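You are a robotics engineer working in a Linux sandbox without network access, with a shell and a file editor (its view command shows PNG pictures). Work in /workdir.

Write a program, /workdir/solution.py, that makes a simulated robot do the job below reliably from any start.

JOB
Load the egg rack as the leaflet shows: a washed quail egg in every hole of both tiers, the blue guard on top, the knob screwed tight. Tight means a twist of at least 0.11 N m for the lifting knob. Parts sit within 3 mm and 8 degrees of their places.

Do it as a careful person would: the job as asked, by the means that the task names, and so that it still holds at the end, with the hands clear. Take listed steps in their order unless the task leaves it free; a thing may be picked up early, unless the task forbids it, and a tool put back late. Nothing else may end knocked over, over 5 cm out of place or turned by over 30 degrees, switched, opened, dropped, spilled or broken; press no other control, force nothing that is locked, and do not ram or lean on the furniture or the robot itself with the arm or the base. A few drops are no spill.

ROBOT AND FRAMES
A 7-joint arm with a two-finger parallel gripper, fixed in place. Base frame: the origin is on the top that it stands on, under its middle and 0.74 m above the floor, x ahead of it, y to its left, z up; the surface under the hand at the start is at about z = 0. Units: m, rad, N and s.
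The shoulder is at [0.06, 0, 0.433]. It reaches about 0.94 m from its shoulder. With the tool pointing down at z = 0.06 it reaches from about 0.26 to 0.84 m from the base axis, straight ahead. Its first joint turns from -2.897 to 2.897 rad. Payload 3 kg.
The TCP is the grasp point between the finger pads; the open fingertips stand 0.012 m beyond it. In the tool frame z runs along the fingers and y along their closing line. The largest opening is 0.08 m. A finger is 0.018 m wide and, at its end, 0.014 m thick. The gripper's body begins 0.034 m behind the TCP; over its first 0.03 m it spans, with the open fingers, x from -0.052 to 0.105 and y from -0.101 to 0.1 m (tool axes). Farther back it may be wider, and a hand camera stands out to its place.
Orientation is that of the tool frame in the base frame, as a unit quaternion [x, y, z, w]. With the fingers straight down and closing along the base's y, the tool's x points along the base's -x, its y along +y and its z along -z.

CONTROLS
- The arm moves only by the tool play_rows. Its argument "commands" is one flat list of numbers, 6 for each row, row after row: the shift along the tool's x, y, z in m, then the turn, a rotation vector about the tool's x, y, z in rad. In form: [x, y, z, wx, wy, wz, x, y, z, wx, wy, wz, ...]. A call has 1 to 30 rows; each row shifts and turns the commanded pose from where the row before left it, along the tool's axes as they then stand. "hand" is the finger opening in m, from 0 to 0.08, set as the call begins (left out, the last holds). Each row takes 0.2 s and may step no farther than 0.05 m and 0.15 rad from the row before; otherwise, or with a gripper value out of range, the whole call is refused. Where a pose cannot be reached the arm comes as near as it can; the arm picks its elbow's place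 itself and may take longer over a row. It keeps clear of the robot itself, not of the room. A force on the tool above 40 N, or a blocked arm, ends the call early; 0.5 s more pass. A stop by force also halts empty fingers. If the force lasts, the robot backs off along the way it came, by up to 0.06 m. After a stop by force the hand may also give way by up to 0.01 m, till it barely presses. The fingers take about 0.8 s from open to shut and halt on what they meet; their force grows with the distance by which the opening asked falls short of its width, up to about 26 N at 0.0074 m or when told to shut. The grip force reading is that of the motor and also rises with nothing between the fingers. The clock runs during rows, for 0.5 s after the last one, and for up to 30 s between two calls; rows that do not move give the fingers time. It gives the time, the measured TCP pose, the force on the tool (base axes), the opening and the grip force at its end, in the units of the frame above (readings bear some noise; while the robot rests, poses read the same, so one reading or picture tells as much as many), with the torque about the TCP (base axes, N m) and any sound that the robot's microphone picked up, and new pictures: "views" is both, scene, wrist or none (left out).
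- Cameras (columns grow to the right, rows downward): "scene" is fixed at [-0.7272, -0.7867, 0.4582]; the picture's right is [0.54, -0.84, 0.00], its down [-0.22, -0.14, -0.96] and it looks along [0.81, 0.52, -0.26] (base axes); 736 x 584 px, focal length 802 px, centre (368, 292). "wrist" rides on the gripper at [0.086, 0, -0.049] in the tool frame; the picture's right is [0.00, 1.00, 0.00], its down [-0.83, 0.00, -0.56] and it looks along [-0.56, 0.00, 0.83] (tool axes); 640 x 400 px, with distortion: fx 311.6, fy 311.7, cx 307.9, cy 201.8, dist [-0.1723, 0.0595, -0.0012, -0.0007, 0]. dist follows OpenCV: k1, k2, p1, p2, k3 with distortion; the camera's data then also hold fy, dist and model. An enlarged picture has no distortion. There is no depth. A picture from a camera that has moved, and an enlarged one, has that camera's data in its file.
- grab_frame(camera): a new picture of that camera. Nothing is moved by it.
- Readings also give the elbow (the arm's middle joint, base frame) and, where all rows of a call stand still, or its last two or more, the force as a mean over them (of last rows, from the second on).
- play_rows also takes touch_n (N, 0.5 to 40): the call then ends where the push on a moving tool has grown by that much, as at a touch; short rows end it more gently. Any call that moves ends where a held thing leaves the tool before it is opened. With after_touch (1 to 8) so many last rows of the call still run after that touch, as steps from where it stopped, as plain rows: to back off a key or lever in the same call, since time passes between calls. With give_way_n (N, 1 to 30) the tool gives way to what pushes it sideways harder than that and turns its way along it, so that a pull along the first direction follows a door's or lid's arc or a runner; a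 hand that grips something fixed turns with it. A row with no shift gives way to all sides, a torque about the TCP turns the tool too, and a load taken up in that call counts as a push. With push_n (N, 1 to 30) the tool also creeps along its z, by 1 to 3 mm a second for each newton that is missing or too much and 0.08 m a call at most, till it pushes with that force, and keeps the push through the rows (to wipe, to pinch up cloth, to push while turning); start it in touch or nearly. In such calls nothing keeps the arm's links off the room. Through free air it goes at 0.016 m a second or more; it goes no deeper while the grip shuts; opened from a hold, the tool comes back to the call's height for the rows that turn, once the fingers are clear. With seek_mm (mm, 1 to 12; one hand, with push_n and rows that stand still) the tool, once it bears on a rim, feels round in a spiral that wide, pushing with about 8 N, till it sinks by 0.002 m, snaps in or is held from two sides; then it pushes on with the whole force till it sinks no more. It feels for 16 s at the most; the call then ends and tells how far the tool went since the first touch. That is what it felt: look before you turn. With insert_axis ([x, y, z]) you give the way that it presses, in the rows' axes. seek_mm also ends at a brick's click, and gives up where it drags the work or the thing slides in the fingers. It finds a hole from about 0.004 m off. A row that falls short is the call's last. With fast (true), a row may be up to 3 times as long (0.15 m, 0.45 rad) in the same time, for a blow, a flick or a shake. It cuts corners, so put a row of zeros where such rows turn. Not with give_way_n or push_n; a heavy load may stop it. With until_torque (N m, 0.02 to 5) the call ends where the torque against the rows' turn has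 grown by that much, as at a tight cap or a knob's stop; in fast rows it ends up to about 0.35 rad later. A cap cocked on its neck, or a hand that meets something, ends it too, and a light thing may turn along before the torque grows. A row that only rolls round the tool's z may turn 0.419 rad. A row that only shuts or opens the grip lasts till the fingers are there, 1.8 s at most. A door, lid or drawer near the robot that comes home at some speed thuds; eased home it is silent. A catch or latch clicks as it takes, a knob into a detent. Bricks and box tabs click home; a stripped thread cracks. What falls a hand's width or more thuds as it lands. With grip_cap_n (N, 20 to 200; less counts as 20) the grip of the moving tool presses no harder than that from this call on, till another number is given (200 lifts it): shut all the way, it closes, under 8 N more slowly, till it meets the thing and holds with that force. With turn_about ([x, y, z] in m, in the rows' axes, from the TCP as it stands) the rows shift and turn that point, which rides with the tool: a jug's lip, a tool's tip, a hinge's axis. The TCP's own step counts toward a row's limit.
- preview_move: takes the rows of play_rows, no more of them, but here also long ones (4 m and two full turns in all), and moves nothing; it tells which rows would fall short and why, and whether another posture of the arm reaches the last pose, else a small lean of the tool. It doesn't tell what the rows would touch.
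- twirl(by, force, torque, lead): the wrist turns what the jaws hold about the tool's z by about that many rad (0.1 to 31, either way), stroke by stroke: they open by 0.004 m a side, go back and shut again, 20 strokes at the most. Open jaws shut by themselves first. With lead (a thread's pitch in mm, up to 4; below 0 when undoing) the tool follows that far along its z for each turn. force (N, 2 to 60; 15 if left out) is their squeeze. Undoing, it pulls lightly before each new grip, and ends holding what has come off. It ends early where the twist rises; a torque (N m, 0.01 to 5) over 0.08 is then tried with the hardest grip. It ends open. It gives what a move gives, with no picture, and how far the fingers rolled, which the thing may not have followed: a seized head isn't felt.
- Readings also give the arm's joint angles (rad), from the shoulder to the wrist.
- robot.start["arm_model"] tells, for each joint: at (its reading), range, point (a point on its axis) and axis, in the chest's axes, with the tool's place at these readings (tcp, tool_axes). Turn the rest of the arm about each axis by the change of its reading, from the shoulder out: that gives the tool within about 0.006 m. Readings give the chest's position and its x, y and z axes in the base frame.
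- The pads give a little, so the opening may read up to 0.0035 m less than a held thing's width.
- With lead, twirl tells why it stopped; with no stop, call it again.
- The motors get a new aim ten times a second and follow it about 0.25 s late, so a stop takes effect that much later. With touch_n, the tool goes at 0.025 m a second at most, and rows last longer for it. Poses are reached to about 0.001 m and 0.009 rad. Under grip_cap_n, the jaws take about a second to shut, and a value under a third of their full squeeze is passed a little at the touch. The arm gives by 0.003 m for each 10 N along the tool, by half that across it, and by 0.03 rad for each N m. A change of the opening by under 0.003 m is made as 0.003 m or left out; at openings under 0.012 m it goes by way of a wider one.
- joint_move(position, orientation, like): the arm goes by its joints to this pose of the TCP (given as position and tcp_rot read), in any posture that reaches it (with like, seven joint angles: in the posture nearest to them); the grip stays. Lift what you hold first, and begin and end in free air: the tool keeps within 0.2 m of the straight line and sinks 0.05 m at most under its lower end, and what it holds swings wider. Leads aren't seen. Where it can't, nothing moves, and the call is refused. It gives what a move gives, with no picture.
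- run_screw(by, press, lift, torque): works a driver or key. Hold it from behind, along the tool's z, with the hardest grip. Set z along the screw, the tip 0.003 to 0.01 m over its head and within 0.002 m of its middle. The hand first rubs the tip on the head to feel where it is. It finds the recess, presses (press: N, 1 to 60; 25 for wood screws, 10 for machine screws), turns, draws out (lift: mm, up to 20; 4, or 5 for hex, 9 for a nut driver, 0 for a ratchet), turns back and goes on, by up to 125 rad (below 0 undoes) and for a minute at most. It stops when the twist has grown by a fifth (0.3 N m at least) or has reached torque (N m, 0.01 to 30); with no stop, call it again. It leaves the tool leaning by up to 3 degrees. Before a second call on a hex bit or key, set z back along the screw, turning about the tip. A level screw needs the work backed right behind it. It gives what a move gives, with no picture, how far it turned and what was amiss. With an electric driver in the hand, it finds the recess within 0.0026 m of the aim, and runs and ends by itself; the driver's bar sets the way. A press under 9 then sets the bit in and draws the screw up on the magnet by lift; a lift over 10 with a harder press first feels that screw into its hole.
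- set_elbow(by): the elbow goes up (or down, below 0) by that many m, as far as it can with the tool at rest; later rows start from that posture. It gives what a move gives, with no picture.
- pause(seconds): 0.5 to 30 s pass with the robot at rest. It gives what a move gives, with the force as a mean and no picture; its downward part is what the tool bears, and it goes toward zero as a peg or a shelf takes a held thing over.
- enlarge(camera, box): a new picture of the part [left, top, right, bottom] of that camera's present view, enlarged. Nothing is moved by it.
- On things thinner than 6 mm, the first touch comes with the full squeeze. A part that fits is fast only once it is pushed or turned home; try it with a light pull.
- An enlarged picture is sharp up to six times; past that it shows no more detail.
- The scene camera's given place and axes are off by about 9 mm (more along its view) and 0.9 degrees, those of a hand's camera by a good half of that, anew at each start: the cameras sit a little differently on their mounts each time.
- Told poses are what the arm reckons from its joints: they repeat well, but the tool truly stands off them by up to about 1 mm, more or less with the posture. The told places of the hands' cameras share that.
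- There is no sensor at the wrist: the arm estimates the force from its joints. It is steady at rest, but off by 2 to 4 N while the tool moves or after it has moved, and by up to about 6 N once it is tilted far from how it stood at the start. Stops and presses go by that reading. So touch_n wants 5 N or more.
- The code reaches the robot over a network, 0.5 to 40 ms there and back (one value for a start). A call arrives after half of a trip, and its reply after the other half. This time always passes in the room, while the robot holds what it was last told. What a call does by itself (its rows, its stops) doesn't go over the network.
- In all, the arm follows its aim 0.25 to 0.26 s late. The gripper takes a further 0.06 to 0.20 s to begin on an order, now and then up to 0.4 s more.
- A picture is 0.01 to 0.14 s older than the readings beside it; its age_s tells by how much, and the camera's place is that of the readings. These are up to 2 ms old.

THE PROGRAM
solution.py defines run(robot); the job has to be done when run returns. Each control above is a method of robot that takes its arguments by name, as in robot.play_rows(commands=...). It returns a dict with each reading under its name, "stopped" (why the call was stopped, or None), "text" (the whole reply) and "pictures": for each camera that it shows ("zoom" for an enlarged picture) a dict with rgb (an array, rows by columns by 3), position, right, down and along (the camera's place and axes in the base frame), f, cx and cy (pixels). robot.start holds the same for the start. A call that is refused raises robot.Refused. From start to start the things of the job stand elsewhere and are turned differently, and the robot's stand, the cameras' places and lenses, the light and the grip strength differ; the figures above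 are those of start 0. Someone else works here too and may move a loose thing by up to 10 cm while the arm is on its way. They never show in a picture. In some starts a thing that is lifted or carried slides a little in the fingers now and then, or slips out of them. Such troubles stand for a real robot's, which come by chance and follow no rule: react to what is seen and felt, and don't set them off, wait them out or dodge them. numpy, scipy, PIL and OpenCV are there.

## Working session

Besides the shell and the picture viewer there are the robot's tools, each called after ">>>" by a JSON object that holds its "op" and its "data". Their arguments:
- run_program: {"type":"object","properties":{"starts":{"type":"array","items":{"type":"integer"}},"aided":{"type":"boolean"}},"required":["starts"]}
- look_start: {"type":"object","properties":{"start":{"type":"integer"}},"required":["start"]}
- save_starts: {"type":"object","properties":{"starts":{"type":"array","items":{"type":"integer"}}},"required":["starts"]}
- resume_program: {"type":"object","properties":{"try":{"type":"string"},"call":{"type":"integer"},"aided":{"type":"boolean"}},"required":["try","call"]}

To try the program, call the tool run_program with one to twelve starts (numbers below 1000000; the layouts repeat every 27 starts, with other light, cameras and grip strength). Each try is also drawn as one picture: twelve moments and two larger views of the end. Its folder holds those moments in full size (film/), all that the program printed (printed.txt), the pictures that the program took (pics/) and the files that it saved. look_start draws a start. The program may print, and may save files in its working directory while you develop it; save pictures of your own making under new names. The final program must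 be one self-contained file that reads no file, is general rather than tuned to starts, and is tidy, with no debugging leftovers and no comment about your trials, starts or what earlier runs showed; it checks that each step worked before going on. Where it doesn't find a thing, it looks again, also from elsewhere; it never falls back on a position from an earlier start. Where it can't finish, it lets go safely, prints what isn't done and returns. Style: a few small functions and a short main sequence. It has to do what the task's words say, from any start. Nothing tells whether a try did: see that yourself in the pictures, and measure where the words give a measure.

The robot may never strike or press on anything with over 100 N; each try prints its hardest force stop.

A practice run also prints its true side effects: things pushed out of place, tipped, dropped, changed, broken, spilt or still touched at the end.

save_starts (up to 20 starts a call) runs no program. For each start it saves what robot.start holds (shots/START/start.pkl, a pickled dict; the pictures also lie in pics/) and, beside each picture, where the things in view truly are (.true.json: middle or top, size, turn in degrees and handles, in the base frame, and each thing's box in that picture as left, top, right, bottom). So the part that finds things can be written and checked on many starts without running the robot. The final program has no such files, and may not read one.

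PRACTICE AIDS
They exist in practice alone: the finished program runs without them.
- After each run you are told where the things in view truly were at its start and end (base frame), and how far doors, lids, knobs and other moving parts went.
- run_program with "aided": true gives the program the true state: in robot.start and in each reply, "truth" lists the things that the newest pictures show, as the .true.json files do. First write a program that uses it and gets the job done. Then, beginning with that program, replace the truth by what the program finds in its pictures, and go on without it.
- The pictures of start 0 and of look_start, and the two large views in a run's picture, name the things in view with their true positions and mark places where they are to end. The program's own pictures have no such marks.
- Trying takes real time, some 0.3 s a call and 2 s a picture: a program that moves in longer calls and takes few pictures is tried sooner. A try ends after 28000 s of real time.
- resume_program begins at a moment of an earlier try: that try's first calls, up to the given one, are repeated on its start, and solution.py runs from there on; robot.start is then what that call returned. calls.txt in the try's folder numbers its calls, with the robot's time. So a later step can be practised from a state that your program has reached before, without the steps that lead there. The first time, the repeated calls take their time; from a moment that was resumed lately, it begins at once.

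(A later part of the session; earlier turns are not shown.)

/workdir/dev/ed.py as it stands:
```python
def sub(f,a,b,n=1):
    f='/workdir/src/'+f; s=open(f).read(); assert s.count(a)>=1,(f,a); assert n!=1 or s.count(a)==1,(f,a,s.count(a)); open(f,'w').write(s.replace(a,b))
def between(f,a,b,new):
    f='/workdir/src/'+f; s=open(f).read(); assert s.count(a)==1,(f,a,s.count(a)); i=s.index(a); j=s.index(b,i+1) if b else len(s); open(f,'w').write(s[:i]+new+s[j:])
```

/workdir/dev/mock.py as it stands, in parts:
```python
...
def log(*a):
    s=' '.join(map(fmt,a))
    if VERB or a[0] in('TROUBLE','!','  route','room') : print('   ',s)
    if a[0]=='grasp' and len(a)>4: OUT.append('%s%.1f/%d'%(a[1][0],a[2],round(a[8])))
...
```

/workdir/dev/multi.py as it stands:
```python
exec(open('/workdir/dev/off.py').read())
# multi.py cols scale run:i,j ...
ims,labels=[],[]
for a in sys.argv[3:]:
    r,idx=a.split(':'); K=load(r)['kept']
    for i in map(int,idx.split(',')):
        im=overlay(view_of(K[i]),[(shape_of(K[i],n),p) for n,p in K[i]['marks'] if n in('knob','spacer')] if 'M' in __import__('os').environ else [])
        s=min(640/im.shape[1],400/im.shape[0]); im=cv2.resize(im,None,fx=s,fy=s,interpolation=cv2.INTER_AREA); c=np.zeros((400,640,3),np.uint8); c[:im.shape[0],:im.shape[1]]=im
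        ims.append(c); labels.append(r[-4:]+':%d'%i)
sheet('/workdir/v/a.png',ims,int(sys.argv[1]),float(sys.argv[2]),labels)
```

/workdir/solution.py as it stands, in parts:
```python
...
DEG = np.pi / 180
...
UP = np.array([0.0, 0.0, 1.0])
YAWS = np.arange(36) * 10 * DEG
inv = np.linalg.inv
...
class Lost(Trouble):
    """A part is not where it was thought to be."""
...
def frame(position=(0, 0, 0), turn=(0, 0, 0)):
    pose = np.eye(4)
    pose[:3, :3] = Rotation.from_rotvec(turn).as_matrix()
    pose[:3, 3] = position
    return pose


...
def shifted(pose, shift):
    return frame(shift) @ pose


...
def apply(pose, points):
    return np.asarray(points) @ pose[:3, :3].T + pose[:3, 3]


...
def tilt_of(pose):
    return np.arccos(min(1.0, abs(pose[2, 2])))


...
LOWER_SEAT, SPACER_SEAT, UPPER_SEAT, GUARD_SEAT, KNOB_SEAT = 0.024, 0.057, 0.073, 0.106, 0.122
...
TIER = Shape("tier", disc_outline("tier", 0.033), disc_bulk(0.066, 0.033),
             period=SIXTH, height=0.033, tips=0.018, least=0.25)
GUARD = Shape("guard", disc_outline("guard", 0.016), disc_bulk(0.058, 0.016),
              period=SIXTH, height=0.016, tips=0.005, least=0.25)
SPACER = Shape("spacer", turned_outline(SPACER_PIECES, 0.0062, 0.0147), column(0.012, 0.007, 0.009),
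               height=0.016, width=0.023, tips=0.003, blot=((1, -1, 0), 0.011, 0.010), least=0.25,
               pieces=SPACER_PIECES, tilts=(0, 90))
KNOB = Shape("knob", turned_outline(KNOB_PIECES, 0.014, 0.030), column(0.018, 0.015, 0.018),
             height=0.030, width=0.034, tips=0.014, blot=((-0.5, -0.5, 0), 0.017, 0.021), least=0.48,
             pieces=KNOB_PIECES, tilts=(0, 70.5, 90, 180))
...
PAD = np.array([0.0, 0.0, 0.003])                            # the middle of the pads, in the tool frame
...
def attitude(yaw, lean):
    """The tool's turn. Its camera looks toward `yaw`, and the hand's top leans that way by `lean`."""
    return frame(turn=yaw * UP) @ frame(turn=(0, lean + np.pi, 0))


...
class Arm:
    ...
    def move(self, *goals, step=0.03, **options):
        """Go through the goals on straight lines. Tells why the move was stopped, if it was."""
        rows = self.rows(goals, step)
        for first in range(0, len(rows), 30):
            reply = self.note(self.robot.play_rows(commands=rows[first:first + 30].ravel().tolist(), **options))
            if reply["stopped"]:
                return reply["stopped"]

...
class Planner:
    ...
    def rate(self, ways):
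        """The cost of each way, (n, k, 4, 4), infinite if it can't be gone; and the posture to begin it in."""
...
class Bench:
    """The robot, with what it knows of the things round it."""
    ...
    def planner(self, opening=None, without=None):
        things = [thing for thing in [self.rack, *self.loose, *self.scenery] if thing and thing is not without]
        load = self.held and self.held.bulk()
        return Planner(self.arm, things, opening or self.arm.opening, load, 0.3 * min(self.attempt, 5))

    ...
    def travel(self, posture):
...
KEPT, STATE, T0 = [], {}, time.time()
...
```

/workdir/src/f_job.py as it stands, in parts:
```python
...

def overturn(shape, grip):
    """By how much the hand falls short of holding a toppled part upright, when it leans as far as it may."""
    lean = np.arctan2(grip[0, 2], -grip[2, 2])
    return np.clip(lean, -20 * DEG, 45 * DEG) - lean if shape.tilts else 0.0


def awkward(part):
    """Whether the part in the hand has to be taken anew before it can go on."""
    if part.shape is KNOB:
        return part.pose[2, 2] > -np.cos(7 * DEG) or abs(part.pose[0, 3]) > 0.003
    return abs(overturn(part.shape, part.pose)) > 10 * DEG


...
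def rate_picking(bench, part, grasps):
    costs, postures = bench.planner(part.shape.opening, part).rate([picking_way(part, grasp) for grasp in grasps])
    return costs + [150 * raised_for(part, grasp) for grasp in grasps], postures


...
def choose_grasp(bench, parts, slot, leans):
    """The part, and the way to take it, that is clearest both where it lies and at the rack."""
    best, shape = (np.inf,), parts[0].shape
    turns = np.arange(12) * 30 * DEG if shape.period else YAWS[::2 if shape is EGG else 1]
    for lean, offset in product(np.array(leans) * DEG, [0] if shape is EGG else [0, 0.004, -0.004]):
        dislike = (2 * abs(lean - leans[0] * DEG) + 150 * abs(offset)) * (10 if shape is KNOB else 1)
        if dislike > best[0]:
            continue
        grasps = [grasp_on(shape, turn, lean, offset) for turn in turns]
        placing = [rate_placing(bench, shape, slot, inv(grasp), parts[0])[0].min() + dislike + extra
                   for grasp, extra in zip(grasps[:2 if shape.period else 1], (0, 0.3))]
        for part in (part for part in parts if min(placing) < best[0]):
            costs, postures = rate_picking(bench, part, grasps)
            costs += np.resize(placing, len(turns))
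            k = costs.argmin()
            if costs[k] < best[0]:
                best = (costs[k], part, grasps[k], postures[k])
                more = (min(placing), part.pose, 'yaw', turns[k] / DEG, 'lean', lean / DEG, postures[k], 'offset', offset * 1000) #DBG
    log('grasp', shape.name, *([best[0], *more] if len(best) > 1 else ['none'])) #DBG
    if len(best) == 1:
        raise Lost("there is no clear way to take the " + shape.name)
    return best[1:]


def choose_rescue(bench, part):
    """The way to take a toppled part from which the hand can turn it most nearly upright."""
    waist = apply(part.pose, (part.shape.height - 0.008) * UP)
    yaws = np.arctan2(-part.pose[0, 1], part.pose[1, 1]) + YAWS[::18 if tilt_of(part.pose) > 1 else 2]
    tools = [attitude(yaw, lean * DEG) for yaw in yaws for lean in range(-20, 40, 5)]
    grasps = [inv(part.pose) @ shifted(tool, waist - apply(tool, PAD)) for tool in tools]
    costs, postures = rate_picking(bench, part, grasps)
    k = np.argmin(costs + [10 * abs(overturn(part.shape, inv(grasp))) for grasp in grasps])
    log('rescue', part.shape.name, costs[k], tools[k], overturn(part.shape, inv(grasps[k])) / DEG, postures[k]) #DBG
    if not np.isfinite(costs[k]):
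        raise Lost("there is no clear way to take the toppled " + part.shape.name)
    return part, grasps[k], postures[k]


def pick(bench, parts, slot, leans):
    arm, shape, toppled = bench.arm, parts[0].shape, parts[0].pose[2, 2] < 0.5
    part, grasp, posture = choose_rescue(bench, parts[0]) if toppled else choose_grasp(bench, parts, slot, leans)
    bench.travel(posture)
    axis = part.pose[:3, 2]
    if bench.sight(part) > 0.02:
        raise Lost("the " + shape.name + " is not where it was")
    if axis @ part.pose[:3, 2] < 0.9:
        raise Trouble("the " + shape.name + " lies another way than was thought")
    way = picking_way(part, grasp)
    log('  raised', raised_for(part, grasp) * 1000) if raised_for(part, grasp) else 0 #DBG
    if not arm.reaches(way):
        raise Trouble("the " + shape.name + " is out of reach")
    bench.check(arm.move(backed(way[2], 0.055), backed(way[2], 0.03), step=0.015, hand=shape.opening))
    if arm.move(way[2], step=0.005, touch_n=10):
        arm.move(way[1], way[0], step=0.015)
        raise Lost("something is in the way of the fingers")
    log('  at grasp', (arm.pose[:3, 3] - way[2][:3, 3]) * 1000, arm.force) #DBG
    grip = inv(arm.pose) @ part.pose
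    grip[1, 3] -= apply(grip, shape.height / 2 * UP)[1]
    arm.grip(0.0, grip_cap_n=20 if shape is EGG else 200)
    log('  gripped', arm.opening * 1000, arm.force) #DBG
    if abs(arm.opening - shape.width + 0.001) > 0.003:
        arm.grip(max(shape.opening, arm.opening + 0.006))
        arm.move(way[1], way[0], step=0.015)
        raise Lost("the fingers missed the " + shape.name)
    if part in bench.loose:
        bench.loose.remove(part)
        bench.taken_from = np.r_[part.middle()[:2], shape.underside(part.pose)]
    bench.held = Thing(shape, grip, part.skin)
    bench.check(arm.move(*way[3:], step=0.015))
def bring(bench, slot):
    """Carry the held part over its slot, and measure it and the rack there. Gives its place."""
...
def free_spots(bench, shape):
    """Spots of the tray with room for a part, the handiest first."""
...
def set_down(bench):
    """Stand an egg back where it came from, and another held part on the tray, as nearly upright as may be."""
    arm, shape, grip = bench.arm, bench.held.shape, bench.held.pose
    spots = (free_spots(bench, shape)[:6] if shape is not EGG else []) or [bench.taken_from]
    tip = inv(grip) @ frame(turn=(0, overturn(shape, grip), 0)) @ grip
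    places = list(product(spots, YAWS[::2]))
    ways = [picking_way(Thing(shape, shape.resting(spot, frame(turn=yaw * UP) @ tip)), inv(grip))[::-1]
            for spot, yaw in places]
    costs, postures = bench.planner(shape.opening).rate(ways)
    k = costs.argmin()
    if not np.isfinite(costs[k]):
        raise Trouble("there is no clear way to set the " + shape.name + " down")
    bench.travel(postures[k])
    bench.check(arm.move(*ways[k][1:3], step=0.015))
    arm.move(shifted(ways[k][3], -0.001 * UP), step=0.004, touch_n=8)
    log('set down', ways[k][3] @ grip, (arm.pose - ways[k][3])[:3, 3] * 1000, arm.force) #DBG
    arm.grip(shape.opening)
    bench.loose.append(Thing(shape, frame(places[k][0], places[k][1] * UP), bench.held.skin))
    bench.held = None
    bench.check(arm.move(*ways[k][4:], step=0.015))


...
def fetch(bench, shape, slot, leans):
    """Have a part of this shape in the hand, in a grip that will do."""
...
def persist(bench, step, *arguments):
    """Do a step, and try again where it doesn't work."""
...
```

>>> {"op": "run_program", "data": {"starts": [70,10,12,5,2], "aided": true}}

```text
start 70: the program ran to its end; ended at 657 s after 499 calls; force stops 0; side effects: none; picture: runs/024_start70/film.png
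truly, at the start (base frame, m): egg rack foot middle [0.299, -0.135, 0.067], turned -64.0 degrees; egg tier middle [0.11, -0.22, 0.027], turned -130.0 degrees; washed quail egg middle [0.466, 0.162, 0.03], turned -136.0 degrees; washed quail egg middle [0.429, 0.126, 0.03], turned -46.0 degrees; washed quail egg middle [0.392, 0.089, 0.03], turned 44.0 degrees; washed quail egg middle [0.354, 0.053, 0.03], turned 134.0 degrees; washed quail egg middle [0.502, 0.125, 0.03], turned -136.0 degrees; washed quail egg middle [0.465, 0.088, 0.03], turned -46.0 degrees; egg tier middle [0.006, -0.342, 0.027], turned -130.0 degrees; washed quail egg middle [0.428, 0.052, 0.03], turned 44.0 degrees; washed quail egg middle [0.391, 0.016, 0.03], turned 134.0 degrees; washed quail egg middle [0.539, 0.087, 0.03], turned -136.0 degrees; washed quail egg middle [0.501, 0.051, 0.03], turned -46.0 degrees; washed quail egg middle [0.464, 0.015, 0.03], turned 44.0 degrees; washed quail egg middle [0.427, -0.021, 0.03], turned 134.0 degrees; orange spacer middle [0.099, -0.398, 0.018], turned -3.0 degrees
truly, at the end (base frame, m): egg rack foot middle [0.346, -0.105, 0.067], turned -62.0 degrees; egg tier middle [0.11, -0.22, 0.027], turned -130.0 degrees; washed quail egg middle [0.466, 0.162, 0.03], turned -136.0 degrees; washed quail egg middle [0.429, 0.126, 0.03], turned -46.0 degrees; washed quail egg middle [0.392, 0.089, 0.03], turned 44.0 degrees; washed quail egg middle [0.354, 0.053, 0.03], turned 134.0 degrees; washed quail egg middle [0.502, 0.125, 0.03], turned -136.0 degrees; washed quail egg middle [0.465, 0.088, 0.03], turned -46.0 degrees; egg tier middle [0.346, -0.104, 0.041], turned -123.0 degrees; washed quail egg middle [0.428, 0.052, 0.03], turned 44.0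 degrees; washed quail egg middle [0.391, 0.016, 0.03], turned 134.0 degrees; washed quail egg middle [0.539, 0.087, 0.03], turned -136.0 degrees; washed quail egg middle [0.501, 0.051, 0.03], turned -46.0 degrees; washed quail egg middle [0.464, 0.015, 0.03], turned 44.0 degrees; washed quail egg middle [0.427, -0.021, 0.03], turned 134.0 degrees; orange spacer middle [0.345, -0.104, 0.065], turned 131.0 degrees
tier regained at attempt 0
tier regained at attempt 0
spacer regained at attempt 1
spacer regained at attempt 0
spacer regained at attempt 0
guard regained at attempt 0
guard regained at attempt 0
mounted 2 real 351 s, cpu 61 s

start 10: the program ran to its end; ended at 887 s after 746 calls; force stops 0; side effects: none; picture: runs/024_start10/film.png
truly, at the start (base frame, m): egg rack foot middle [0.385, 0.13, 0.067], turned 22.0 degrees; egg tier middle [0.228, -0.074, 0.027], turned -94.0 degrees; washed quail egg middle [0.214, 0.428, 0.03], turned -90.0 degrees; washed quail egg middle [0.214, 0.376, 0.03], turned 0.0 degrees; washed quail egg middle [0.214, 0.324, 0.03], turned 90.0 degrees; washed quail egg middle [0.214, 0.272, 0.03], turned 180.0 degrees; washed quail egg middle [0.266, 0.428, 0.03], turned -90.0 degrees; washed quail egg middle [0.266, 0.376, 0.03], turned 0.0 degrees; egg tier middle [0.217, -0.234, 0.027], turned -94.0 degrees; washed quail egg middle [0.266, 0.324, 0.03], turned 90.0 degrees; washed quail egg middle [0.266, 0.272, 0.03], turned 180.0 degrees; washed quail egg middle [0.318, 0.428, 0.03], turned -90.0 degrees; washed quail egg middle [0.318, 0.376, 0.03], turned 0.0 degrees; washed quail egg middle [0.318, 0.324, 0.03], turned 90.0 degrees; washed quail egg middle [0.318, 0.272, 0.03], turned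 180.0 degrees; orange spacer middle [0.404, -0.219, 0.018], turned 19.0 degrees
truly, at the end (base frame, m): egg rack foot middle [0.385, 0.13, 0.067], turned 22.0 degrees; egg tier middle [0.228, -0.074, 0.027], turned -94.0 degrees; washed quail egg middle [0.214, 0.428, 0.03], turned -90.0 degrees; washed quail egg middle [0.214, 0.376, 0.03], turned 0.0 degrees; washed quail egg middle [0.214, 0.324, 0.03], turned 90.0 degrees; washed quail egg middle [0.214, 0.272, 0.03], turned 180.0 degrees; washed quail egg middle [0.266, 0.428, 0.03], turned -90.0 degrees; washed quail egg middle [0.266, 0.376, 0.03], turned 0.0 degrees; egg tier middle [0.385, 0.13, 0.041], turned -38.0 degrees; washed quail egg middle [0.266, 0.324, 0.03], turned 90.0 degrees; washed quail egg middle [0.266, 0.272, 0.03], turned 180.0 degrees; washed quail egg middle [0.318, 0.428, 0.03], turned -90.0 degrees; washed quail egg middle [0.318, 0.376, 0.03], turned 0.0 degrees; washed quail egg middle [0.318, 0.324, 0.03], turned 90.0 degrees; washed quail egg middle [0.318, 0.272, 0.03], turned 180.0 degrees; orange spacer middle [0.393, -0.246, 0.021], turned -179.0 degrees
tier regained at attempt 1
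tier regained at attempt 0
spacer regained at attempt 1
spacer regained at attempt 0
spacer FAILED there is no clear way to take the toppled spacer
guard regained at attempt 0
guard FAILED can't find the knob
mounted 1 real 463 s, cpu 93 s

start 12: the program ran to its end; ended at 707 s after 553 calls; force stops 0; side effects: none; picture: runs/024_start12/film.png
truly, at the start (base frame, m): egg rack foot middle [0.275, 0.331, 0.067], turned -91.0 degrees; egg tier middle [0.238, 0.121, 0.027], turned -85.0 degrees; washed quail egg middle [0.214, 0.628, 0.03], turned -90.0 degrees; washed quail egg middle [0.214, 0.576, 0.03], turned 0.0 degrees; washed quail egg middle [0.214, 0.524, 0.03], turned 90.0 degrees; washed quail egg middle [0.214, 0.472, 0.03], turned 180.0 degrees; washed quail egg middle [0.266, 0.628, 0.03], turned -90.0 degrees; washed quail egg middle [0.266, 0.576, 0.03], turned 0.0 degrees; egg tier middle [0.252, -0.038, 0.027], turned -85.0 degrees; washed quail egg middle [0.266, 0.524, 0.03], turned 90.0 degrees; washed quail egg middle [0.266, 0.472, 0.03], turned 180.0 degrees; washed quail egg middle [0.318, 0.628, 0.03], turned -90.0 degrees; washed quail egg middle [0.318, 0.576, 0.03], turned 0.0 degrees; washed quail egg middle [0.318, 0.524, 0.03], turned 90.0 degrees; washed quail egg middle [0.318, 0.472, 0.03], turned 180.0 degrees; orange spacer middle [0.35, -0.071, 0.018], turned 101.0 degrees
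truly, at the end (base frame, m): egg rack foot middle [0.275, 0.331, 0.067], turned -91.0 degrees; egg tier middle [0.275, 0.33, 0.041], turned 29.0 degrees; washed quail egg middle [0.214, 0.628, 0.03], turned -90.0 degrees; washed quail egg middle [0.214, 0.576, 0.03], turned 0.0 degrees; washed quail egg middle [0.214, 0.524, 0.03], turned 90.0 degrees; washed quail egg middle [0.214, 0.472, 0.03], turned 180.0 degrees; washed quail egg middle [0.266, 0.628, 0.03], turned -90.0 degrees; washed quail egg middle [0.266, 0.576, 0.03], turned 0.0 degrees; egg tier middle [0.208, -0.043, 0.027], turned -61.0 degrees; washed quail egg middle [0.266, 0.524, 0.03], turned 90.0 degrees; washed quail egg middle [0.266, 0.472, 0.03], turned 180.0 degrees; washed quail egg middle [0.318, 0.628, 0.03], turned -90.0 degrees; washed quail egg middle [0.318, 0.576, 0.03], turned 0.0 degrees; washed quail egg middle [0.318, 0.524, 0.03], turned 90.0 degrees; washed quail egg middle [0.318, 0.472, 0.03], turned 180.0 degrees; orange spacer middle [0.276, 0.331, 0.065], turned 54.0 degrees
tier regained at attempt 0
tier regained at attempt 3
spacer regained at attempt 0
spacer regained at attempt 0
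spacer regained at attempt 1
guard regained at attempt 0
guard regained at attempt 2
guard FAILED the arm was stopped: the held thing left the tool; the commanded pose is now the measured one
mounted 2 real 471 s, cpu 83 s

start 5: the program ran to its end; ended at 327 s after 248 calls; force stops 0; side effects: er spacer is still touched; picture: runs/024_start5/film.png
truly, at the start (base frame, m): egg rack foot middle [0.338, -0.142, 0.067], turned -146.0 degrees; egg tier middle [0.141, -0.216, 0.027], turned -141.0 degrees; washed quail egg middle [0.454, 0.151, 0.03], turned -135.0 degrees; washed quail egg middle [0.417, 0.114, 0.03], turned -45.0 degrees; washed quail egg middle [0.381, 0.078, 0.03], turned 45.0 degrees; washed quail egg middle [0.344, 0.041, 0.03], turned 135.0 degrees; washed quail egg middle [0.491, 0.114, 0.03], turned -135.0 degrees; washed quail egg middle [0.454, 0.078, 0.03], turned -45.0 degrees; egg tier middle [0.017, -0.317, 0.027], turned -141.0 degrees; washed quail egg middle [0.417, 0.041, 0.03], turned 45.0 degrees; washed quail egg middle [0.38, 0.004, 0.03], turned 135.0 degrees; washed quail egg middle [0.527, 0.078, 0.03], turned -135.0 degrees; washed quail egg middle [0.491, 0.041, 0.03], turned -45.0 degrees; washed quail egg middle [0.454, 0.004, 0.03], turned 45.0 degrees; washed quail egg middle [0.417, -0.033, 0.03], turned 135.0 degrees; orange spacer middle [0.126, -0.406, 0.018], turned -138.0 degrees
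truly, at the end (base frame, m): egg rack foot middle [0.338, -0.142, 0.067], turned -146.0 degrees; egg tier middle [0.141, -0.216, 0.027], turned -141.0 degrees; washed quail egg middle [0.454, 0.151, 0.03], turned -135.0 degrees; washed quail egg middle [0.417, 0.114, 0.03], turned -45.0 degrees; washed quail egg middle [0.381, 0.078, 0.03], turned 45.0 degrees; washed quail egg middle [0.344, 0.041, 0.03], turned 135.0 degrees; washed quail egg middle [0.491, 0.114, 0.03], turned -135.0 degrees; washed quail egg middle [0.454, 0.078, 0.03], turned -45.0 degrees; egg tier middle [0.338, -0.141, 0.041], turned -147.0 degrees; washed quail egg middle [0.417, 0.041, 0.03], turned 45.0 degrees; washed quail egg middle [0.38, 0.004, 0.03], turned 135.0 degrees; washed quail egg middle [0.527, 0.078, 0.03], turned -135.0 degrees; washed quail egg middle [0.491, 0.041, 0.03], turned -45.0 degrees; washed quail egg middle [0.454, 0.004, 0.03], turned 45.0 degrees; washed quail egg middle [0.417, -0.033, 0.03], turned 135.0 degrees; orange spacer middle [0.338, -0.142, 0.166], turned 41.0 degrees
tier regained at attempt 0
tier regained at attempt 0
spacer regained at attempt 0
spacer regained at attempt 0
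spacer FAILED no toss
mounted 1 real 194 s, cpu 39 s

start 2: the program ran to its end; ended at 540 s after 416 calls; force stops 0; side effects: none; picture: runs/024_start2/film.png
truly, at the start (base frame, m): egg rack foot middle [0.329, 0.126, 0.067], turned 177.0 degrees; egg tier middle [0.245, -0.043, 0.027], turned -90.0 degrees; washed quail egg middle [0.214, 0.428, 0.03], turned -90.0 degrees; washed quail egg middle [0.214, 0.376, 0.03], turned 0.0 degrees; washed quail egg middle [0.214, 0.324, 0.03], turned 90.0 degrees; washed quail egg middle [0.214, 0.272, 0.03], turned 180.0 degrees; washed quail egg middle [0.266, 0.428, 0.03], turned -90.0 degrees; washed quail egg middle [0.266, 0.376, 0.03], turned 0.0 degrees; egg tier middle [0.245, -0.203, 0.027], turned -90.0 degrees; washed quail egg middle [0.266, 0.324, 0.03], turned 90.0 degrees; washed quail egg middle [0.266, 0.272, 0.03], turned 180.0 degrees; washed quail egg middle [0.318, 0.428, 0.03], turned -90.0 degrees; washed quail egg middle [0.318, 0.376, 0.03], turned 0.0 degrees; washed quail egg middle [0.318, 0.324, 0.03], turned 90.0 degrees; washed quail egg middle [0.318, 0.272, 0.03], turned 180.0 degrees; orange spacer middle [0.412, -0.16, 0.018], turned -165.0 degrees
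truly, at the end (base frame, m): egg rack foot middle [0.365, 0.125, 0.067], turned 178.0 degrees; egg tier middle [0.245, -0.043, 0.027], turned -90.0 degrees; washed quail egg middle [0.214, 0.428, 0.03], turned -90.0 degrees; washed quail egg middle [0.214, 0.376, 0.03], turned 0.0 degrees; washed quail egg middle [0.214, 0.324, 0.03], turned 90.0 degrees; washed quail egg middle [0.214, 0.272, 0.03], turned 180.0 degrees; washed quail egg middle [0.266, 0.428, 0.03], turned -90.0 degrees; washed quail egg middle [0.266, 0.376, 0.03], turned 0.0 degrees; egg tier middle [0.365, 0.125, 0.041], turned -63.0 degrees; washed quail egg middle [0.266, 0.324, 0.03], turned 90.0 degrees; washed quail egg middle [0.266, 0.272, 0.03], turned 180.0 degrees; washed quail egg middle [0.318, 0.428, 0.03], turned -90.0 degrees; washed quail egg middle [0.318, 0.376, 0.03], turned 0.0 degrees; washed quail egg middle [0.318, 0.324, 0.03], turned 90.0 degrees; washed quail egg middle [0.318, 0.272, 0.03], turned 180.0 degrees; orange spacer middle [0.366, 0.125, 0.065], turned 135.0 degrees
tier regained at attempt 0
tier regained at attempt 0
spacer regained at attempt 0
spacer regained at attempt 0
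spacer regained at attempt 0
guard regained at attempt 0
guard regained at attempt 0
mounted 2 real 302 s, cpu 56 s
```

```bash
cd /workdir && grep -E "room|post|TROUBLE" runs/024_start70/log.txt | head -8 | cut -c1-150; for s in 10 12; do echo "== $s"; grep -E "TOSSED|TROUBLE|rescue|sight (knob|spacer|tier|guard)|set down|NOTE.*left" runs/024_start$s/log.txt | cut -c1-125 | uniq -f1 | head -64; done
```

```text
 72 post (299.3 -135.1 0.0 y-4.7 t0.0) 0.51 pic 15,16,17
 72 room (299.3 -135.1 0.0 y-4.7 t0.0) [30.31 -17.50 0.00] 0.22 [0.11 0.38 -0.13 2.67 -0.88 0.80 -0.15]
 77 TROUBLE the rack is not where it was
 93 post (306.7 -82.1 0.0 y-1.7 t0.0) 0.54 pic 21,22,23
 93 room (306.7 -82.1 0.0 y-1.7 t0.0) [38.97 -22.50 0.00] 0.44 [0.89 0.48 -0.64 2.69 -0.40 0.68 -0.40]
117 post (345.7 -104.7 0.0 y-2.9 t0.0) 0.60 pic 26,27,28
254 TROUBLE the spacer lies another way than was thought
377 TROUBLE the spacer does not come to rest in its place
== 10
 69 sight tier (217.3 -233.7 10.0 y26.0 t0.0) match 0.93 moved 0.16 pic 18
 86 TOSSED tier 0.06 12 (217.3 -233.7 70.0 y0.0 t12.0)
100 sight tier (205.5 -221.4 20.9 y2.5 t16.0) match 0.30 moved 17.27 pic 24
100 TROUBLE the tier is not where it was
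118 sight tier (243.8 -218.1 10.0 y-0.1 t0.0) match 0.93 moved 0.41 pic 29
137 TOSSED tier 0.04 0 (160.6 -229.7 50.0 y-30.0 t0.0)
152 sight tier (160.6 -229.2 10.0 y30.2 t0.0) match 0.92 moved 0.19 pic 35
186 sight spacer (403.6 -218.9 10.0 y0.0 t0.0) match 0.76 moved 0.63 pic 41
205 TOSSED spacer 0.06 -30 (281.4 -237.5 70.0 y180.0 t30.0)
220 sight spacer (175.0 -237.1 10.0 y0.0 t0.0) match 0.87 moved 0.58 pic 47
225 NOTE play_rows ['stopped in row 7: the held thing left the tool [177.80 -237.60 106.80]
225 TROUBLE the arm was stopped: stopped in row 7: the held thing left the tool; the commanded pose is now the measured one
243 sight spacer (98.8 -240.5 0.0 y0.0 t0.0) match 0.91 moved 0.37 pic 52
261 TOSSED spacer 0.04 0 (385.5 -50.1 50.0 y60.0 t0.0)
276 sight spacer (386.7 -49.4 13.0 y0.0 t0.0) match 0.90 moved 0.18 pic 58
294 TOSSED spacer 0.08 -45 (361.2 -243.0 90.0 y90.0 t45.0)
310 sight spacer (393.1 -254.3 21.5 y90.8 t90.0) match 0.79 moved 6.08 pic 64
310 TROUBLE the spacer lies another way than was thought
313 rescue spacer inf (0.0 0.0 0.0 y-89.2 t20.0) 90.00 [0.00 0.00 0.00 0.00 0.00 0.00 0.00]
313 TROUBLE there is no clear way to take the toppled spacer
333 sight spacer (392.7 -238.5 21.5 y-89.1 t90.0) match 0.80 moved 6.91 pic 70
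333 TROUBLE the spacer lies another way than was thought
336 rescue spacer inf (0.0 0.0 0.0 y90.9 t20.0) 90.00 [0.00 0.00 0.00 0.00 0.00 0.00 0.00]
336 TROUBLE there is no clear way to take the toppled spacer
353 sight spacer (392.5 -238.1 21.5 y-89.0 t90.0) match 0.80 moved 8.11 pic 76
353 TROUBLE the spacer lies another way than was thought
356 rescue spacer inf (0.0 0.0 0.0 y91.0 t20.0) 90.00 [0.00 0.00 0.00 0.00 0.00 0.00 0.00]
356 TROUBLE there is no clear way to take the toppled spacer
373 sight spacer (392.9 -254.0 21.5 y91.0 t90.0) match 0.80 moved 8.71 pic 82
373 TROUBLE the spacer lies another way than was thought
376 rescue spacer inf (0.0 0.0 0.0 y-89.0 t20.0) 90.00 [0.00 0.00 0.00 0.00 0.00 0.00 0.00]
376 TROUBLE there is no clear way to take the toppled spacer
394 sight spacer (392.9 -254.1 21.5 y90.9 t90.0) match 0.80 moved 5.83 pic 88
394 TROUBLE the spacer lies another way than was thought
397 rescue spacer inf (0.0 0.0 0.0 y-89.1 t20.0) 90.00 [0.00 0.00 0.00 0.00 0.00 0.00 0.00]
397 TROUBLE there is no clear way to take the toppled spacer
414 sight guard (363.5 -83.4 10.0 y25.9 t0.0) match 0.92 moved 0.04 pic 94
432 TOSSED guard 0.06 15 (363.5 -83.4 70.0 y0.0 t15.0)
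446 sight guard (362.1 -84.1 10.0 y-0.3 t0.0) match 0.91 moved 0.54 pic 100
464 TOSSED guard 0.04 0 (392.7 -165.0 50.0 y-90.0 t0.0)
490 TROUBLE can't find the knob
563 sight guard (399.5 -169.1 19.9 y28.0 t9.5) match 0.30 moved 3.68 pic 133
563 TROUBLE the guard is not where it was
592 TROUBLE can't find the knob
652 sight guard (400.6 -169.1 18.1 y31.4 t6.8) match 0.31 moved 6.63 pic 161
652 TROUBLE the guard is not where it was
681 TROUBLE can't find the knob
714 sight guard (414.4 -161.8 9.8 y31.4 t1.5) match 0.34 moved 13.41 pic 180
714 TROUBLE the guard is not where it was
743 TROUBLE can't find the knob
== 12
 79 sight tier (251.9 -37.8 10.0 y35.2 t0.0) match 0.93 moved 1.13 pic 18
 97 TOSSED tier 0.06 12 (251.9 -37.8 70.0 y30.0 t12.0)
112 sight tier (250.6 -37.7 10.0 y30.0 t0.0) match 0.93 moved 0.63 pic 24
134 TOSSED tier 0.04 0 (189.1 -43.6 50.0 y60.0 t0.0)
159 TROUBLE can't find the tier
192 sight tier (166.1 -382.8 0.0 y55.8 t0.0) match 0.36 moved 1.27 pic 44
192 TROUBLE the tier is not where it was
221 TROUBLE can't find the tier
238 sight tier (237.3 121.1 10.0 y35.3 t0.0) match 0.92 moved 0.42 pic 58
272 sight spacer (350.0 -71.1 10.0 y0.0 t0.0) match 0.89 moved 0.30 pic 64
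292 TOSSED spacer 0.06 -30 (329.5 -30.6 70.0 y60.0 t30.0)
306 sight spacer (356.1 -46.0 10.0 y0.0 t0.0) match 0.88 moved 0.73 pic 70
324 TOSSED spacer 0.04 0 (389.1 169.6 50.0 y180.0 t0.0)
339 sight spacer (388.4 169.2 13.0 y0.0 t0.0) match 0.91 moved 0.26 pic 76
358 TOSSED spacer 0.08 -45 (345.7 11.0 90.0 y-120.0 t45.0)
372 sight spacer (315.8 -19.4 21.5 y10.3 t90.0) match 0.79 moved 7.94 pic 82
372 TROUBLE the spacer lies another way than was thought
375 rescue spacer 1.58 (0.0 0.0 0.0 y10.3 t20.0) -25.00 [-0.14 0.33 0.07 2.77 -0.27 0.40 -3.12]
380 sight spacer (316.4 -19.4 21.5 y10.4 t90.0) match 0.87 moved 0.57 pic 84
392 set down (348.3 13.2 17.5 y-140.0 t25.0) [-0.67 0.06 -0.62] [-2.90 1.40 0.10]
399 sight spacer (348.9 14.2 10.0 y-140.0 t0.0) match 0.87 moved 4.56 pic 85
431 sight guard (372.1 133.5 10.0 y35.2 t0.0) match 0.92 moved 0.49 pic 91
449 TOSSED guard 0.06 15 (372.1 133.5 70.0 y30.0 t15.0)
463 sight guard (371.2 133.8 10.0 y30.2 t0.0) match 0.92 moved 0.41 pic 97
481 TOSSED guard 0.04 0 (407.7 57.0 50.0 y180.0 t0.0)
495 sight guard (407.4 57.2 24.0 y-0.1 t13.4) match 0.93 moved 2.97 pic 103
501 TROUBLE the fingers missed the guard
518 sight guard (407.8 57.4 23.9 y-0.0 t13.3) match 0.93 moved 3.37 pic 108
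524 TROUBLE the fingers missed the guard
541 sight guard (407.9 57.3 23.7 y0.1 t13.4) match 0.93 moved 2.48 pic 113
553 NOTE joint_move ['heard: thud', 'stopped: the held thing left the tool [396.60 358.00 293.40]
```

```bash
cd /workdir && sed -n '/^495 sight/,$p' runs/024_start12/log.txt | grep -v "search\|stock" | cut -c1-170; sed -n '/^134 TOSSED/,/^238/p' runs/024_start12/log.txt | grep -v egg | cut -c1-120; python3 dev/multi.py 3 1 024_start12:28,103,114 024_start10:104,133,64
```

```text
495 sight guard (407.4 57.2 24.0 y-0.1 t13.4) match 0.93 moved 2.97 pic 103
495   raised 0.35
498 NOTE play_rows ['out of reach, approached as far as the arm can: row 4 (row 4: joint 6 at its end (1 is at the shoulder); short by 0.004 m and 0.0 rad)'] [401.60 57.1
498   at grasp [-1.88 0.25 13.23] [-0.70 0.70 -0.60]
499   gripped 0.00 [-0.70 0.70 -0.60]
501 TROUBLE the fingers missed the guard
514 grasp guard 0.87 0.58 (411.2 57.2 10.0 y-0.6 t0.0) yaw 0.00 lean 0.00 [0.16 0.36 -0.00 2.79 -0.00 -0.01 0.17] offset 0
515 POSTURE [0.16 0.00 -0.00 2.86 -0.00 0.28 0.17] [0.41 0.00 -0.25 2.86 -0.01 0.28 0.18]
518 sight guard (407.8 57.4 23.9 y-0.0 t13.3) match 0.93 moved 3.37 pic 108
518   raised 0.35
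521 NOTE play_rows ['out of reach, approached as far as the arm can: row 5 (row 5: joint 6 at its end (1 is at the shoulder); short by 0.005 m and 0.0 rad)'] [400.90 56.4
521   at grasp [-3.05 -0.62 13.06] [-0.40 1.20 0.30]
522   gripped 0.00 [-0.40 1.20 0.30]
524 TROUBLE the fingers missed the guard
537 grasp guard 1.11 0.63 (409.9 58.7 10.0 y1.1 t0.0) yaw 0.00 lean 0.00 [0.17 0.36 -0.00 2.79 -0.00 -0.01 0.15] offset 0
538 POSTURE [0.17 0.00 -0.00 2.86 -0.00 0.28 0.15] [0.43 0.00 -0.26 2.86 -0.00 0.28 0.15]
541 sight guard (407.9 57.3 23.7 y0.1 t13.4) match 0.93 moved 2.48 pic 113
541   raised 0.34
544 NOTE play_rows ['out of reach, approached as far as the arm can: row 6 (row 6: joint 6 at its end (1 is at the shoulder); short by 0.005 m and 0.0 rad)'] [403.20 57.5
544   at grasp [-0.73 0.56 9.10] [-1.30 0.20 0.30]
545   gripped 19.40 [-1.20 0.20 0.30]
546 place 0.44 [1.00 0.12 -0.01 2.74 0.02 0.29 1.52]
550 sight rack (275.2 330.0 0.0 y-30.9 t0.0) match 0.85 moved 0.55 pic 114
552   fits 0.87 0.87
552 held guard shift [0.63 -0.24 -0.32] turn [-0.15 -0.13 0.06] match 0.87 width 19.40 pic 115
553 NOTE joint_move ['heard: thud', 'stopped: the held thing left the tool [396.60 358.00 293.40]
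134 TOSSED tier 0.04 0 (189.1 -43.6 50.0 y60.0 t0.0)
143   search guard 0.80 (372.1 133.2 10.0 y35.0 t0.0)
143   search tier 0.85 (238.1 121.2 10.0 y35.0 t0.0)
159   search tier 0.87 (238.1 121.2 10.0 y35.0 t0.0)
159 TROUBLE can't find the tier
172   search guard 0.79 (372.1 133.2 10.0 y35.0 t0.0)
172   search tier 0.84 (236.1 121.2 10.0 y35.0 t0.0)
188   search tier 0.84 (236.1 121.2 10.0 y35.0 t0.0)
188   search tier 0.26 (166.1 -378.8 10.0 y55.0 t0.0)
188   search spacer 0.49 (349.9 -71.0 10.0 y0.0 t0.0)
188   search knob 0.79 (396.7 -58.2 10.0 y0.0 t0.0)
188 stock guard (371.8 133.7 10.0 y35.3 t0.0) pic 36,37,38,39,40,41,42,43
188 stock tier (237.6 121.5 10.0 y35.4 t0.0) pic 36,37,38,39,40,41,42,43
188 stock tier (165.4 -381.7 0.0 y54.5 t0.0) pic 36,37,38,39,40,41,42,43
188 stock spacer (350.1 -71.2 10.0 y0.0 t0.0) pic 36,37,38,39,40,41,42,43
188 stock knob (394.5 -54.9 10.0 y0.0 t0.0) pic 36,37,38,39,40,41,42,43
188 grasp tier 1.03 0.84 (165.4 -381.7 0.0 y54.5 t0.0) yaw 300.00 lean 45.00 [-0.85 0.64 -0.12 2.20 -0.62 0.96 -0.33] of
192 sight tier (166.1 -382.8 0.0 y55.8 t0.0) match 0.36 moved 1.27 pic 44
192 TROUBLE the tier is not where it was
205   search guard 0.79 (370.1 135.2 10.0 y35.0 t0.0)
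205   search tier 0.84 (238.1 121.2 10.0 y35.0 t0.0)
221   search tier 0.84 (238.1 121.2 10.0 y35.0 t0.0)
221 TROUBLE can't find the tier
234   search guard 0.80 (372.1 133.2 10.0 y35.0 t0.0)
234   search tier 0.84 (238.1 121.2 10.0 y35.0 t0.0)
234   search tier 0.30 (176.1 -50.8 10.0 y5.0 t0.0)
234   search spacer 0.45 (349.9 -71.0 10.0 y0.0 t0.0)
234   search knob 0.75 (396.7 -56.2 10.0 y0.0 t0.0)
234 stock guard (372.2 133.3 10.0 y35.4 t0.0) pic 55,56,57
234 stock tier (237.7 121.4 10.0 y35.2 t0.0) pic 55,56,57
234 stock tier (177.8 -51.3 10.0 y9.4 t0.0) pic 55,56,57
234 stock spacer (350.1 -71.4 10.0 y0.0 t0.0) pic 55,56,57
234 stock knob (394.5 -54.9 10.0 y0.0 t0.0) pic 55,56,57
234 grasp tier 1.50 0.97 (237.7 121.4 10.0 y35.2 t0.0) yaw 300.00 lean 45.00 [0.10 0.43 0.07 2.66 0.54 0.81 0.08] offset
238   search tier 0.84 (237.7 121.4 10.0 y35.0 t0.0)
```

View /workdir/v/a.png

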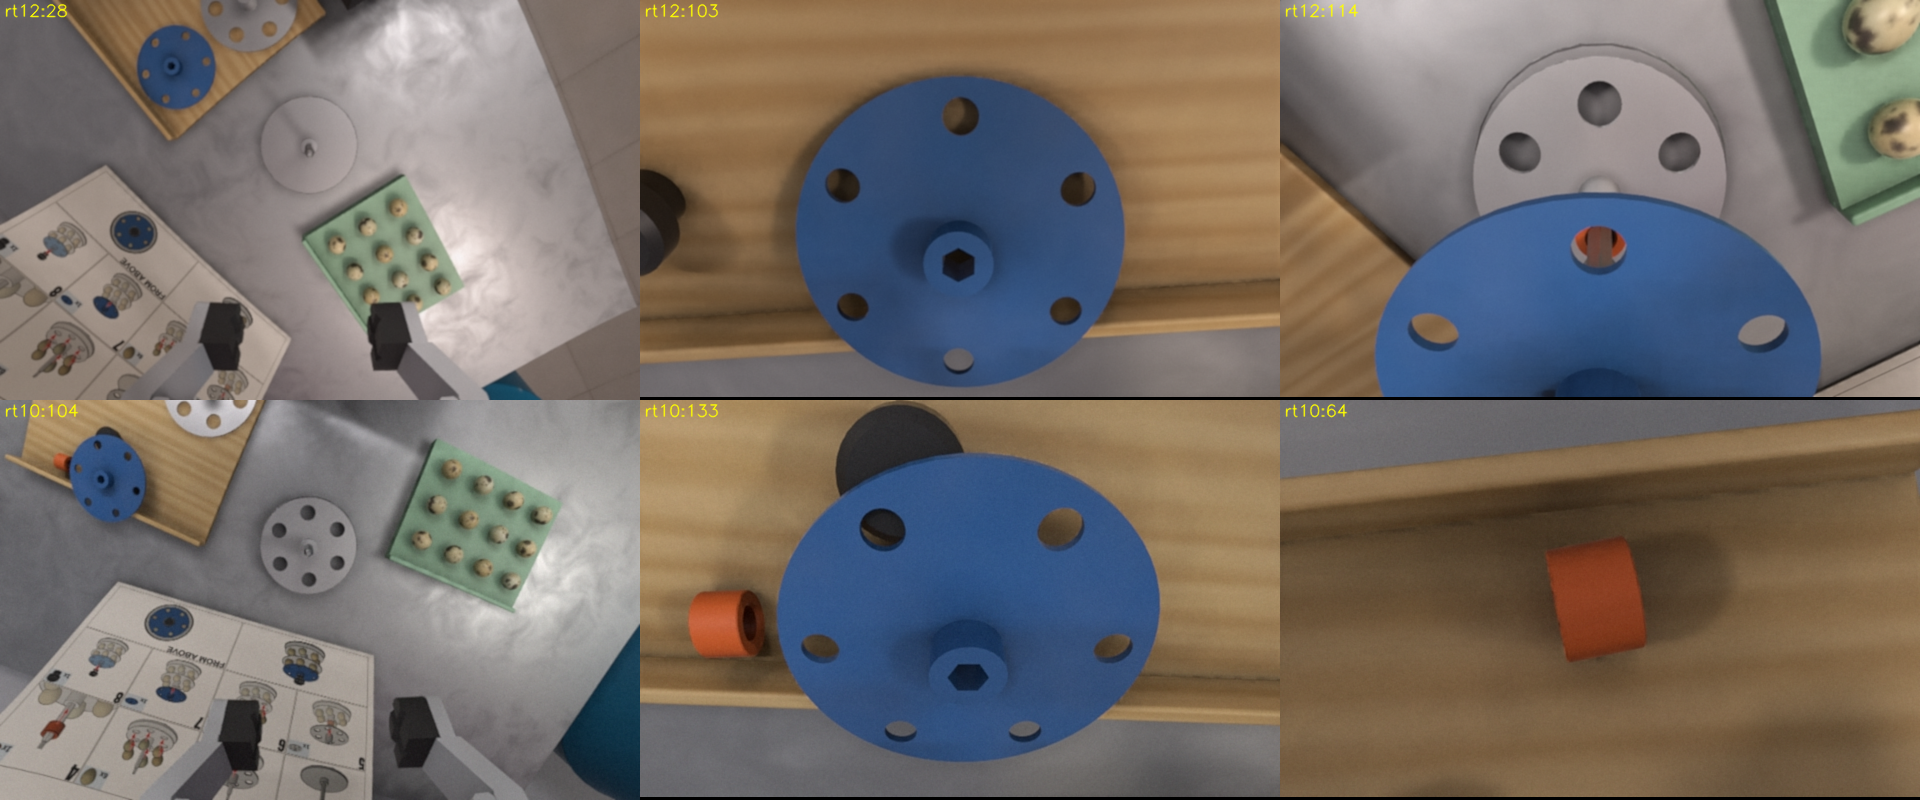

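```bash
cd /workdir && python3 - <<'EOF'
exec(open('/workdir/dev/ed.py').read())
between('f_job.py','def overturn(shape, grip):','def awkward(part):','''def endwise(grip):
    """Whether the fingers are on the two ends of a part that lies on its side."""
    return abs(grip[1, 2]) > 0.7


def overturn(shape, grip):
    """By how much the hand falls short of holding a toppled part upright, when it leans as far as it may."""
    lean = np.pi if endwise(grip) else np.arctan2(grip[0, 2], -grip[2, 2])
    return np.clip(lean, -20 * DEG, 45 * DEG) - lean if shape.tilts else 0.0


''')
between('f_job.py','def choose_rescue(bench, part):','    costs, postures = rate_picking(bench, part, grasps)\n    k = np.argmin','''def choose_rescue(bench, part):
    """The way to take a toppled part from which the hand can turn it most nearly upright; failing that, its ends."""
    heading, grasps = np.arctan2(-part.pose[0, 1], part.pose[1, 1]), []
    for turn, lean in product(YAWS[::9 if tilt_of(part.pose) > 1 else 2], range(-20, 40, 5)):
        grasp = inv(part.pose) @ attitude(heading + turn, lean * DEG)
        waist = part.shape.height / 2 if endwise(inv(grasp)) else part.shape.height - 0.008
        grasps.append(shifted(grasp, waist * UP - apply(grasp, PAD)))
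''')
sub('f_job.py','costs[k], tools[k], overturn','costs[k], part.pose @ grasps[k], overturn')
sub('f_job.py','if axis @ part.pose[:3, 2] < 0.9:','if axis @ part.pose[:3, 2] < np.cos(7 * DEG):')
sub('f_job.py','''    if arm.move(way[2], step=0.005, touch_n=10):
        arm.move(way[1], way[0], step=0.015)
        raise Lost("something is in the way of the fingers")''','''    if arm.move(way[2], step=0.005, touch_n=10) or np.linalg.norm((arm.pose - way[2])[:3, 3]) > 0.004:
        arm.move(way[1], way[0], step=0.015)
        raise Lost("the fingers don't get round the " + shape.name)''')
sub('f_job.py','if abs(arm.opening - shape.width + 0.001) > 0.003:','if abs(arm.opening - (shape.height if endwise(grip) else shape.width) + 0.001) > 0.003:')
sub('f_job.py','''    tip = inv(grip) @ frame(turn=(0, overturn(shape, grip), 0)) @ grip
''','''    tip = (attitude(0, 0) if endwise(grip) else inv(grip) @ frame(turn=(0, overturn(shape, grip), 0))) @ grip
''')
EOF
grep -h "at grasp" runs/02[12]*/log.txt | sed 's/.*at grasp \[//; s/\].*//' | awk '{d=sqrt($1*$1+$2*$2+$3*$3); print d}' | sort -n | tail -5
cat > dev/harness.py <<'EOF'


def toss(bench, height, lean, where=None, yaws=YAWS[::3]):
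    arm, shape, grip = bench.arm, bench.held.shape, bench.held.pose
    spots = free_spots(bench, shape)[:4] if where is None else [where]
    tools = [shifted(frame(turn=yaw * UP) @ frame(turn=(0, lean * DEG, 0)), spot + height * UP) @ inv(grip) for spot in spots for yaw in yaws]
    costs, postures = bench.planner(0.04).rate([[shifted(t, 0.06 * UP), t] for t in tools])
    costs += np.random.default_rng(int(height * 1000 + abs(arm.home[0]) * 1000)).random(len(costs)) * 0.5
    if not np.isfinite(costs.min()): log('NO TOSS'); return
    bench.travel(postures[costs.argmin()])
    arm.move(tools[costs.argmin()], step=0.015)
    arm.grip(0.045)
    arm.move(shifted(arm.pose, 0.06 * UP))
    log('TOSSED', shape.name, height, lean, tools[costs.argmin()] @ grip)
    bench.held, bench.stocked = None, False


def have(bench, shape, slot, leans):
    fetch(bench, shape, slot, leans)
    bring(bench, slot)


real_rescue = choose_rescue
def choose_rescue(bench, part):
    global overturn
    keep_overturn = overturn
    if STATE.pop('force', 0) and tilt_of(part.pose) > 1:
        overturn = lambda shape, grip: 0.0 if endwise(grip) else 3.0
    try: return real_rescue(bench, part)
    finally: overturn = keep_overturn


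def real_run(robot):
    bench = Bench(robot)
    persist(bench, Bench.get_bearings)
    persist(bench, Bench.take_stock)
    persist(bench, make_room)
    persist(bench, put_on, TIER, LOWER_SEAT * UP, (45, 0))
    for shape, slot, leans, tosses in ((SPACER, SPACER_SEAT * UP, (45, 15, 0), ((0.03, -55), (0.05, -50))), (KNOB, KNOB_SEAT * UP, (0, 40), ((0.03, 40), (0.04, 35), (0.07, 20)))):
        try:
            if shape is KNOB:
                persist(bench, put_on, TIER, UPPER_SEAT * UP, (45, 0))
                persist(bench, put_on, GUARD, GUARD_SEAT * UP, (0,))
            persist(bench, have, shape, slot, leans)
            for n, (height, lean) in enumerate(tosses):
                toss(bench, height, lean)
                STATE['force'] = n < 2
                persist(bench, have, shape, slot, leans)
                print(shape.name, 'regained at attempt', bench.attempt)
            persist(bench, put_on, shape, slot, leans)
        except Trouble as trouble:
            print(shape.name, 'FAILED', trouble)
            break
EOF
./build.sh; python3 dev/mock.py 021_start29 2>&1 | cut -c1-200; cat dev/harness.py >> solution.py
```

```text
1.4577
1.51132
1.57159
1.60128
1.64633
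1615 solution.py
    room (321.5 129.5 0.0 y0.0 t0.0) [34.47 6.08 0.00] 0.20 [0.72 0.52 -0.05 2.34 -0.27 1.05 -0.14]
The rack is loaded and its knob is tight.
021_start29 calls 570 27s t0.8/45 e1.4/10 e1.4/20 e1.0/10 e0.9/10 e0.9/10 e1.5/10 s2.1/15 t0.5/45 e1.9/10 e1.9/20 e1.5/20 e1.5/10 e1.3/10 e2.4/20 g1.1/0 k0.8/0
```

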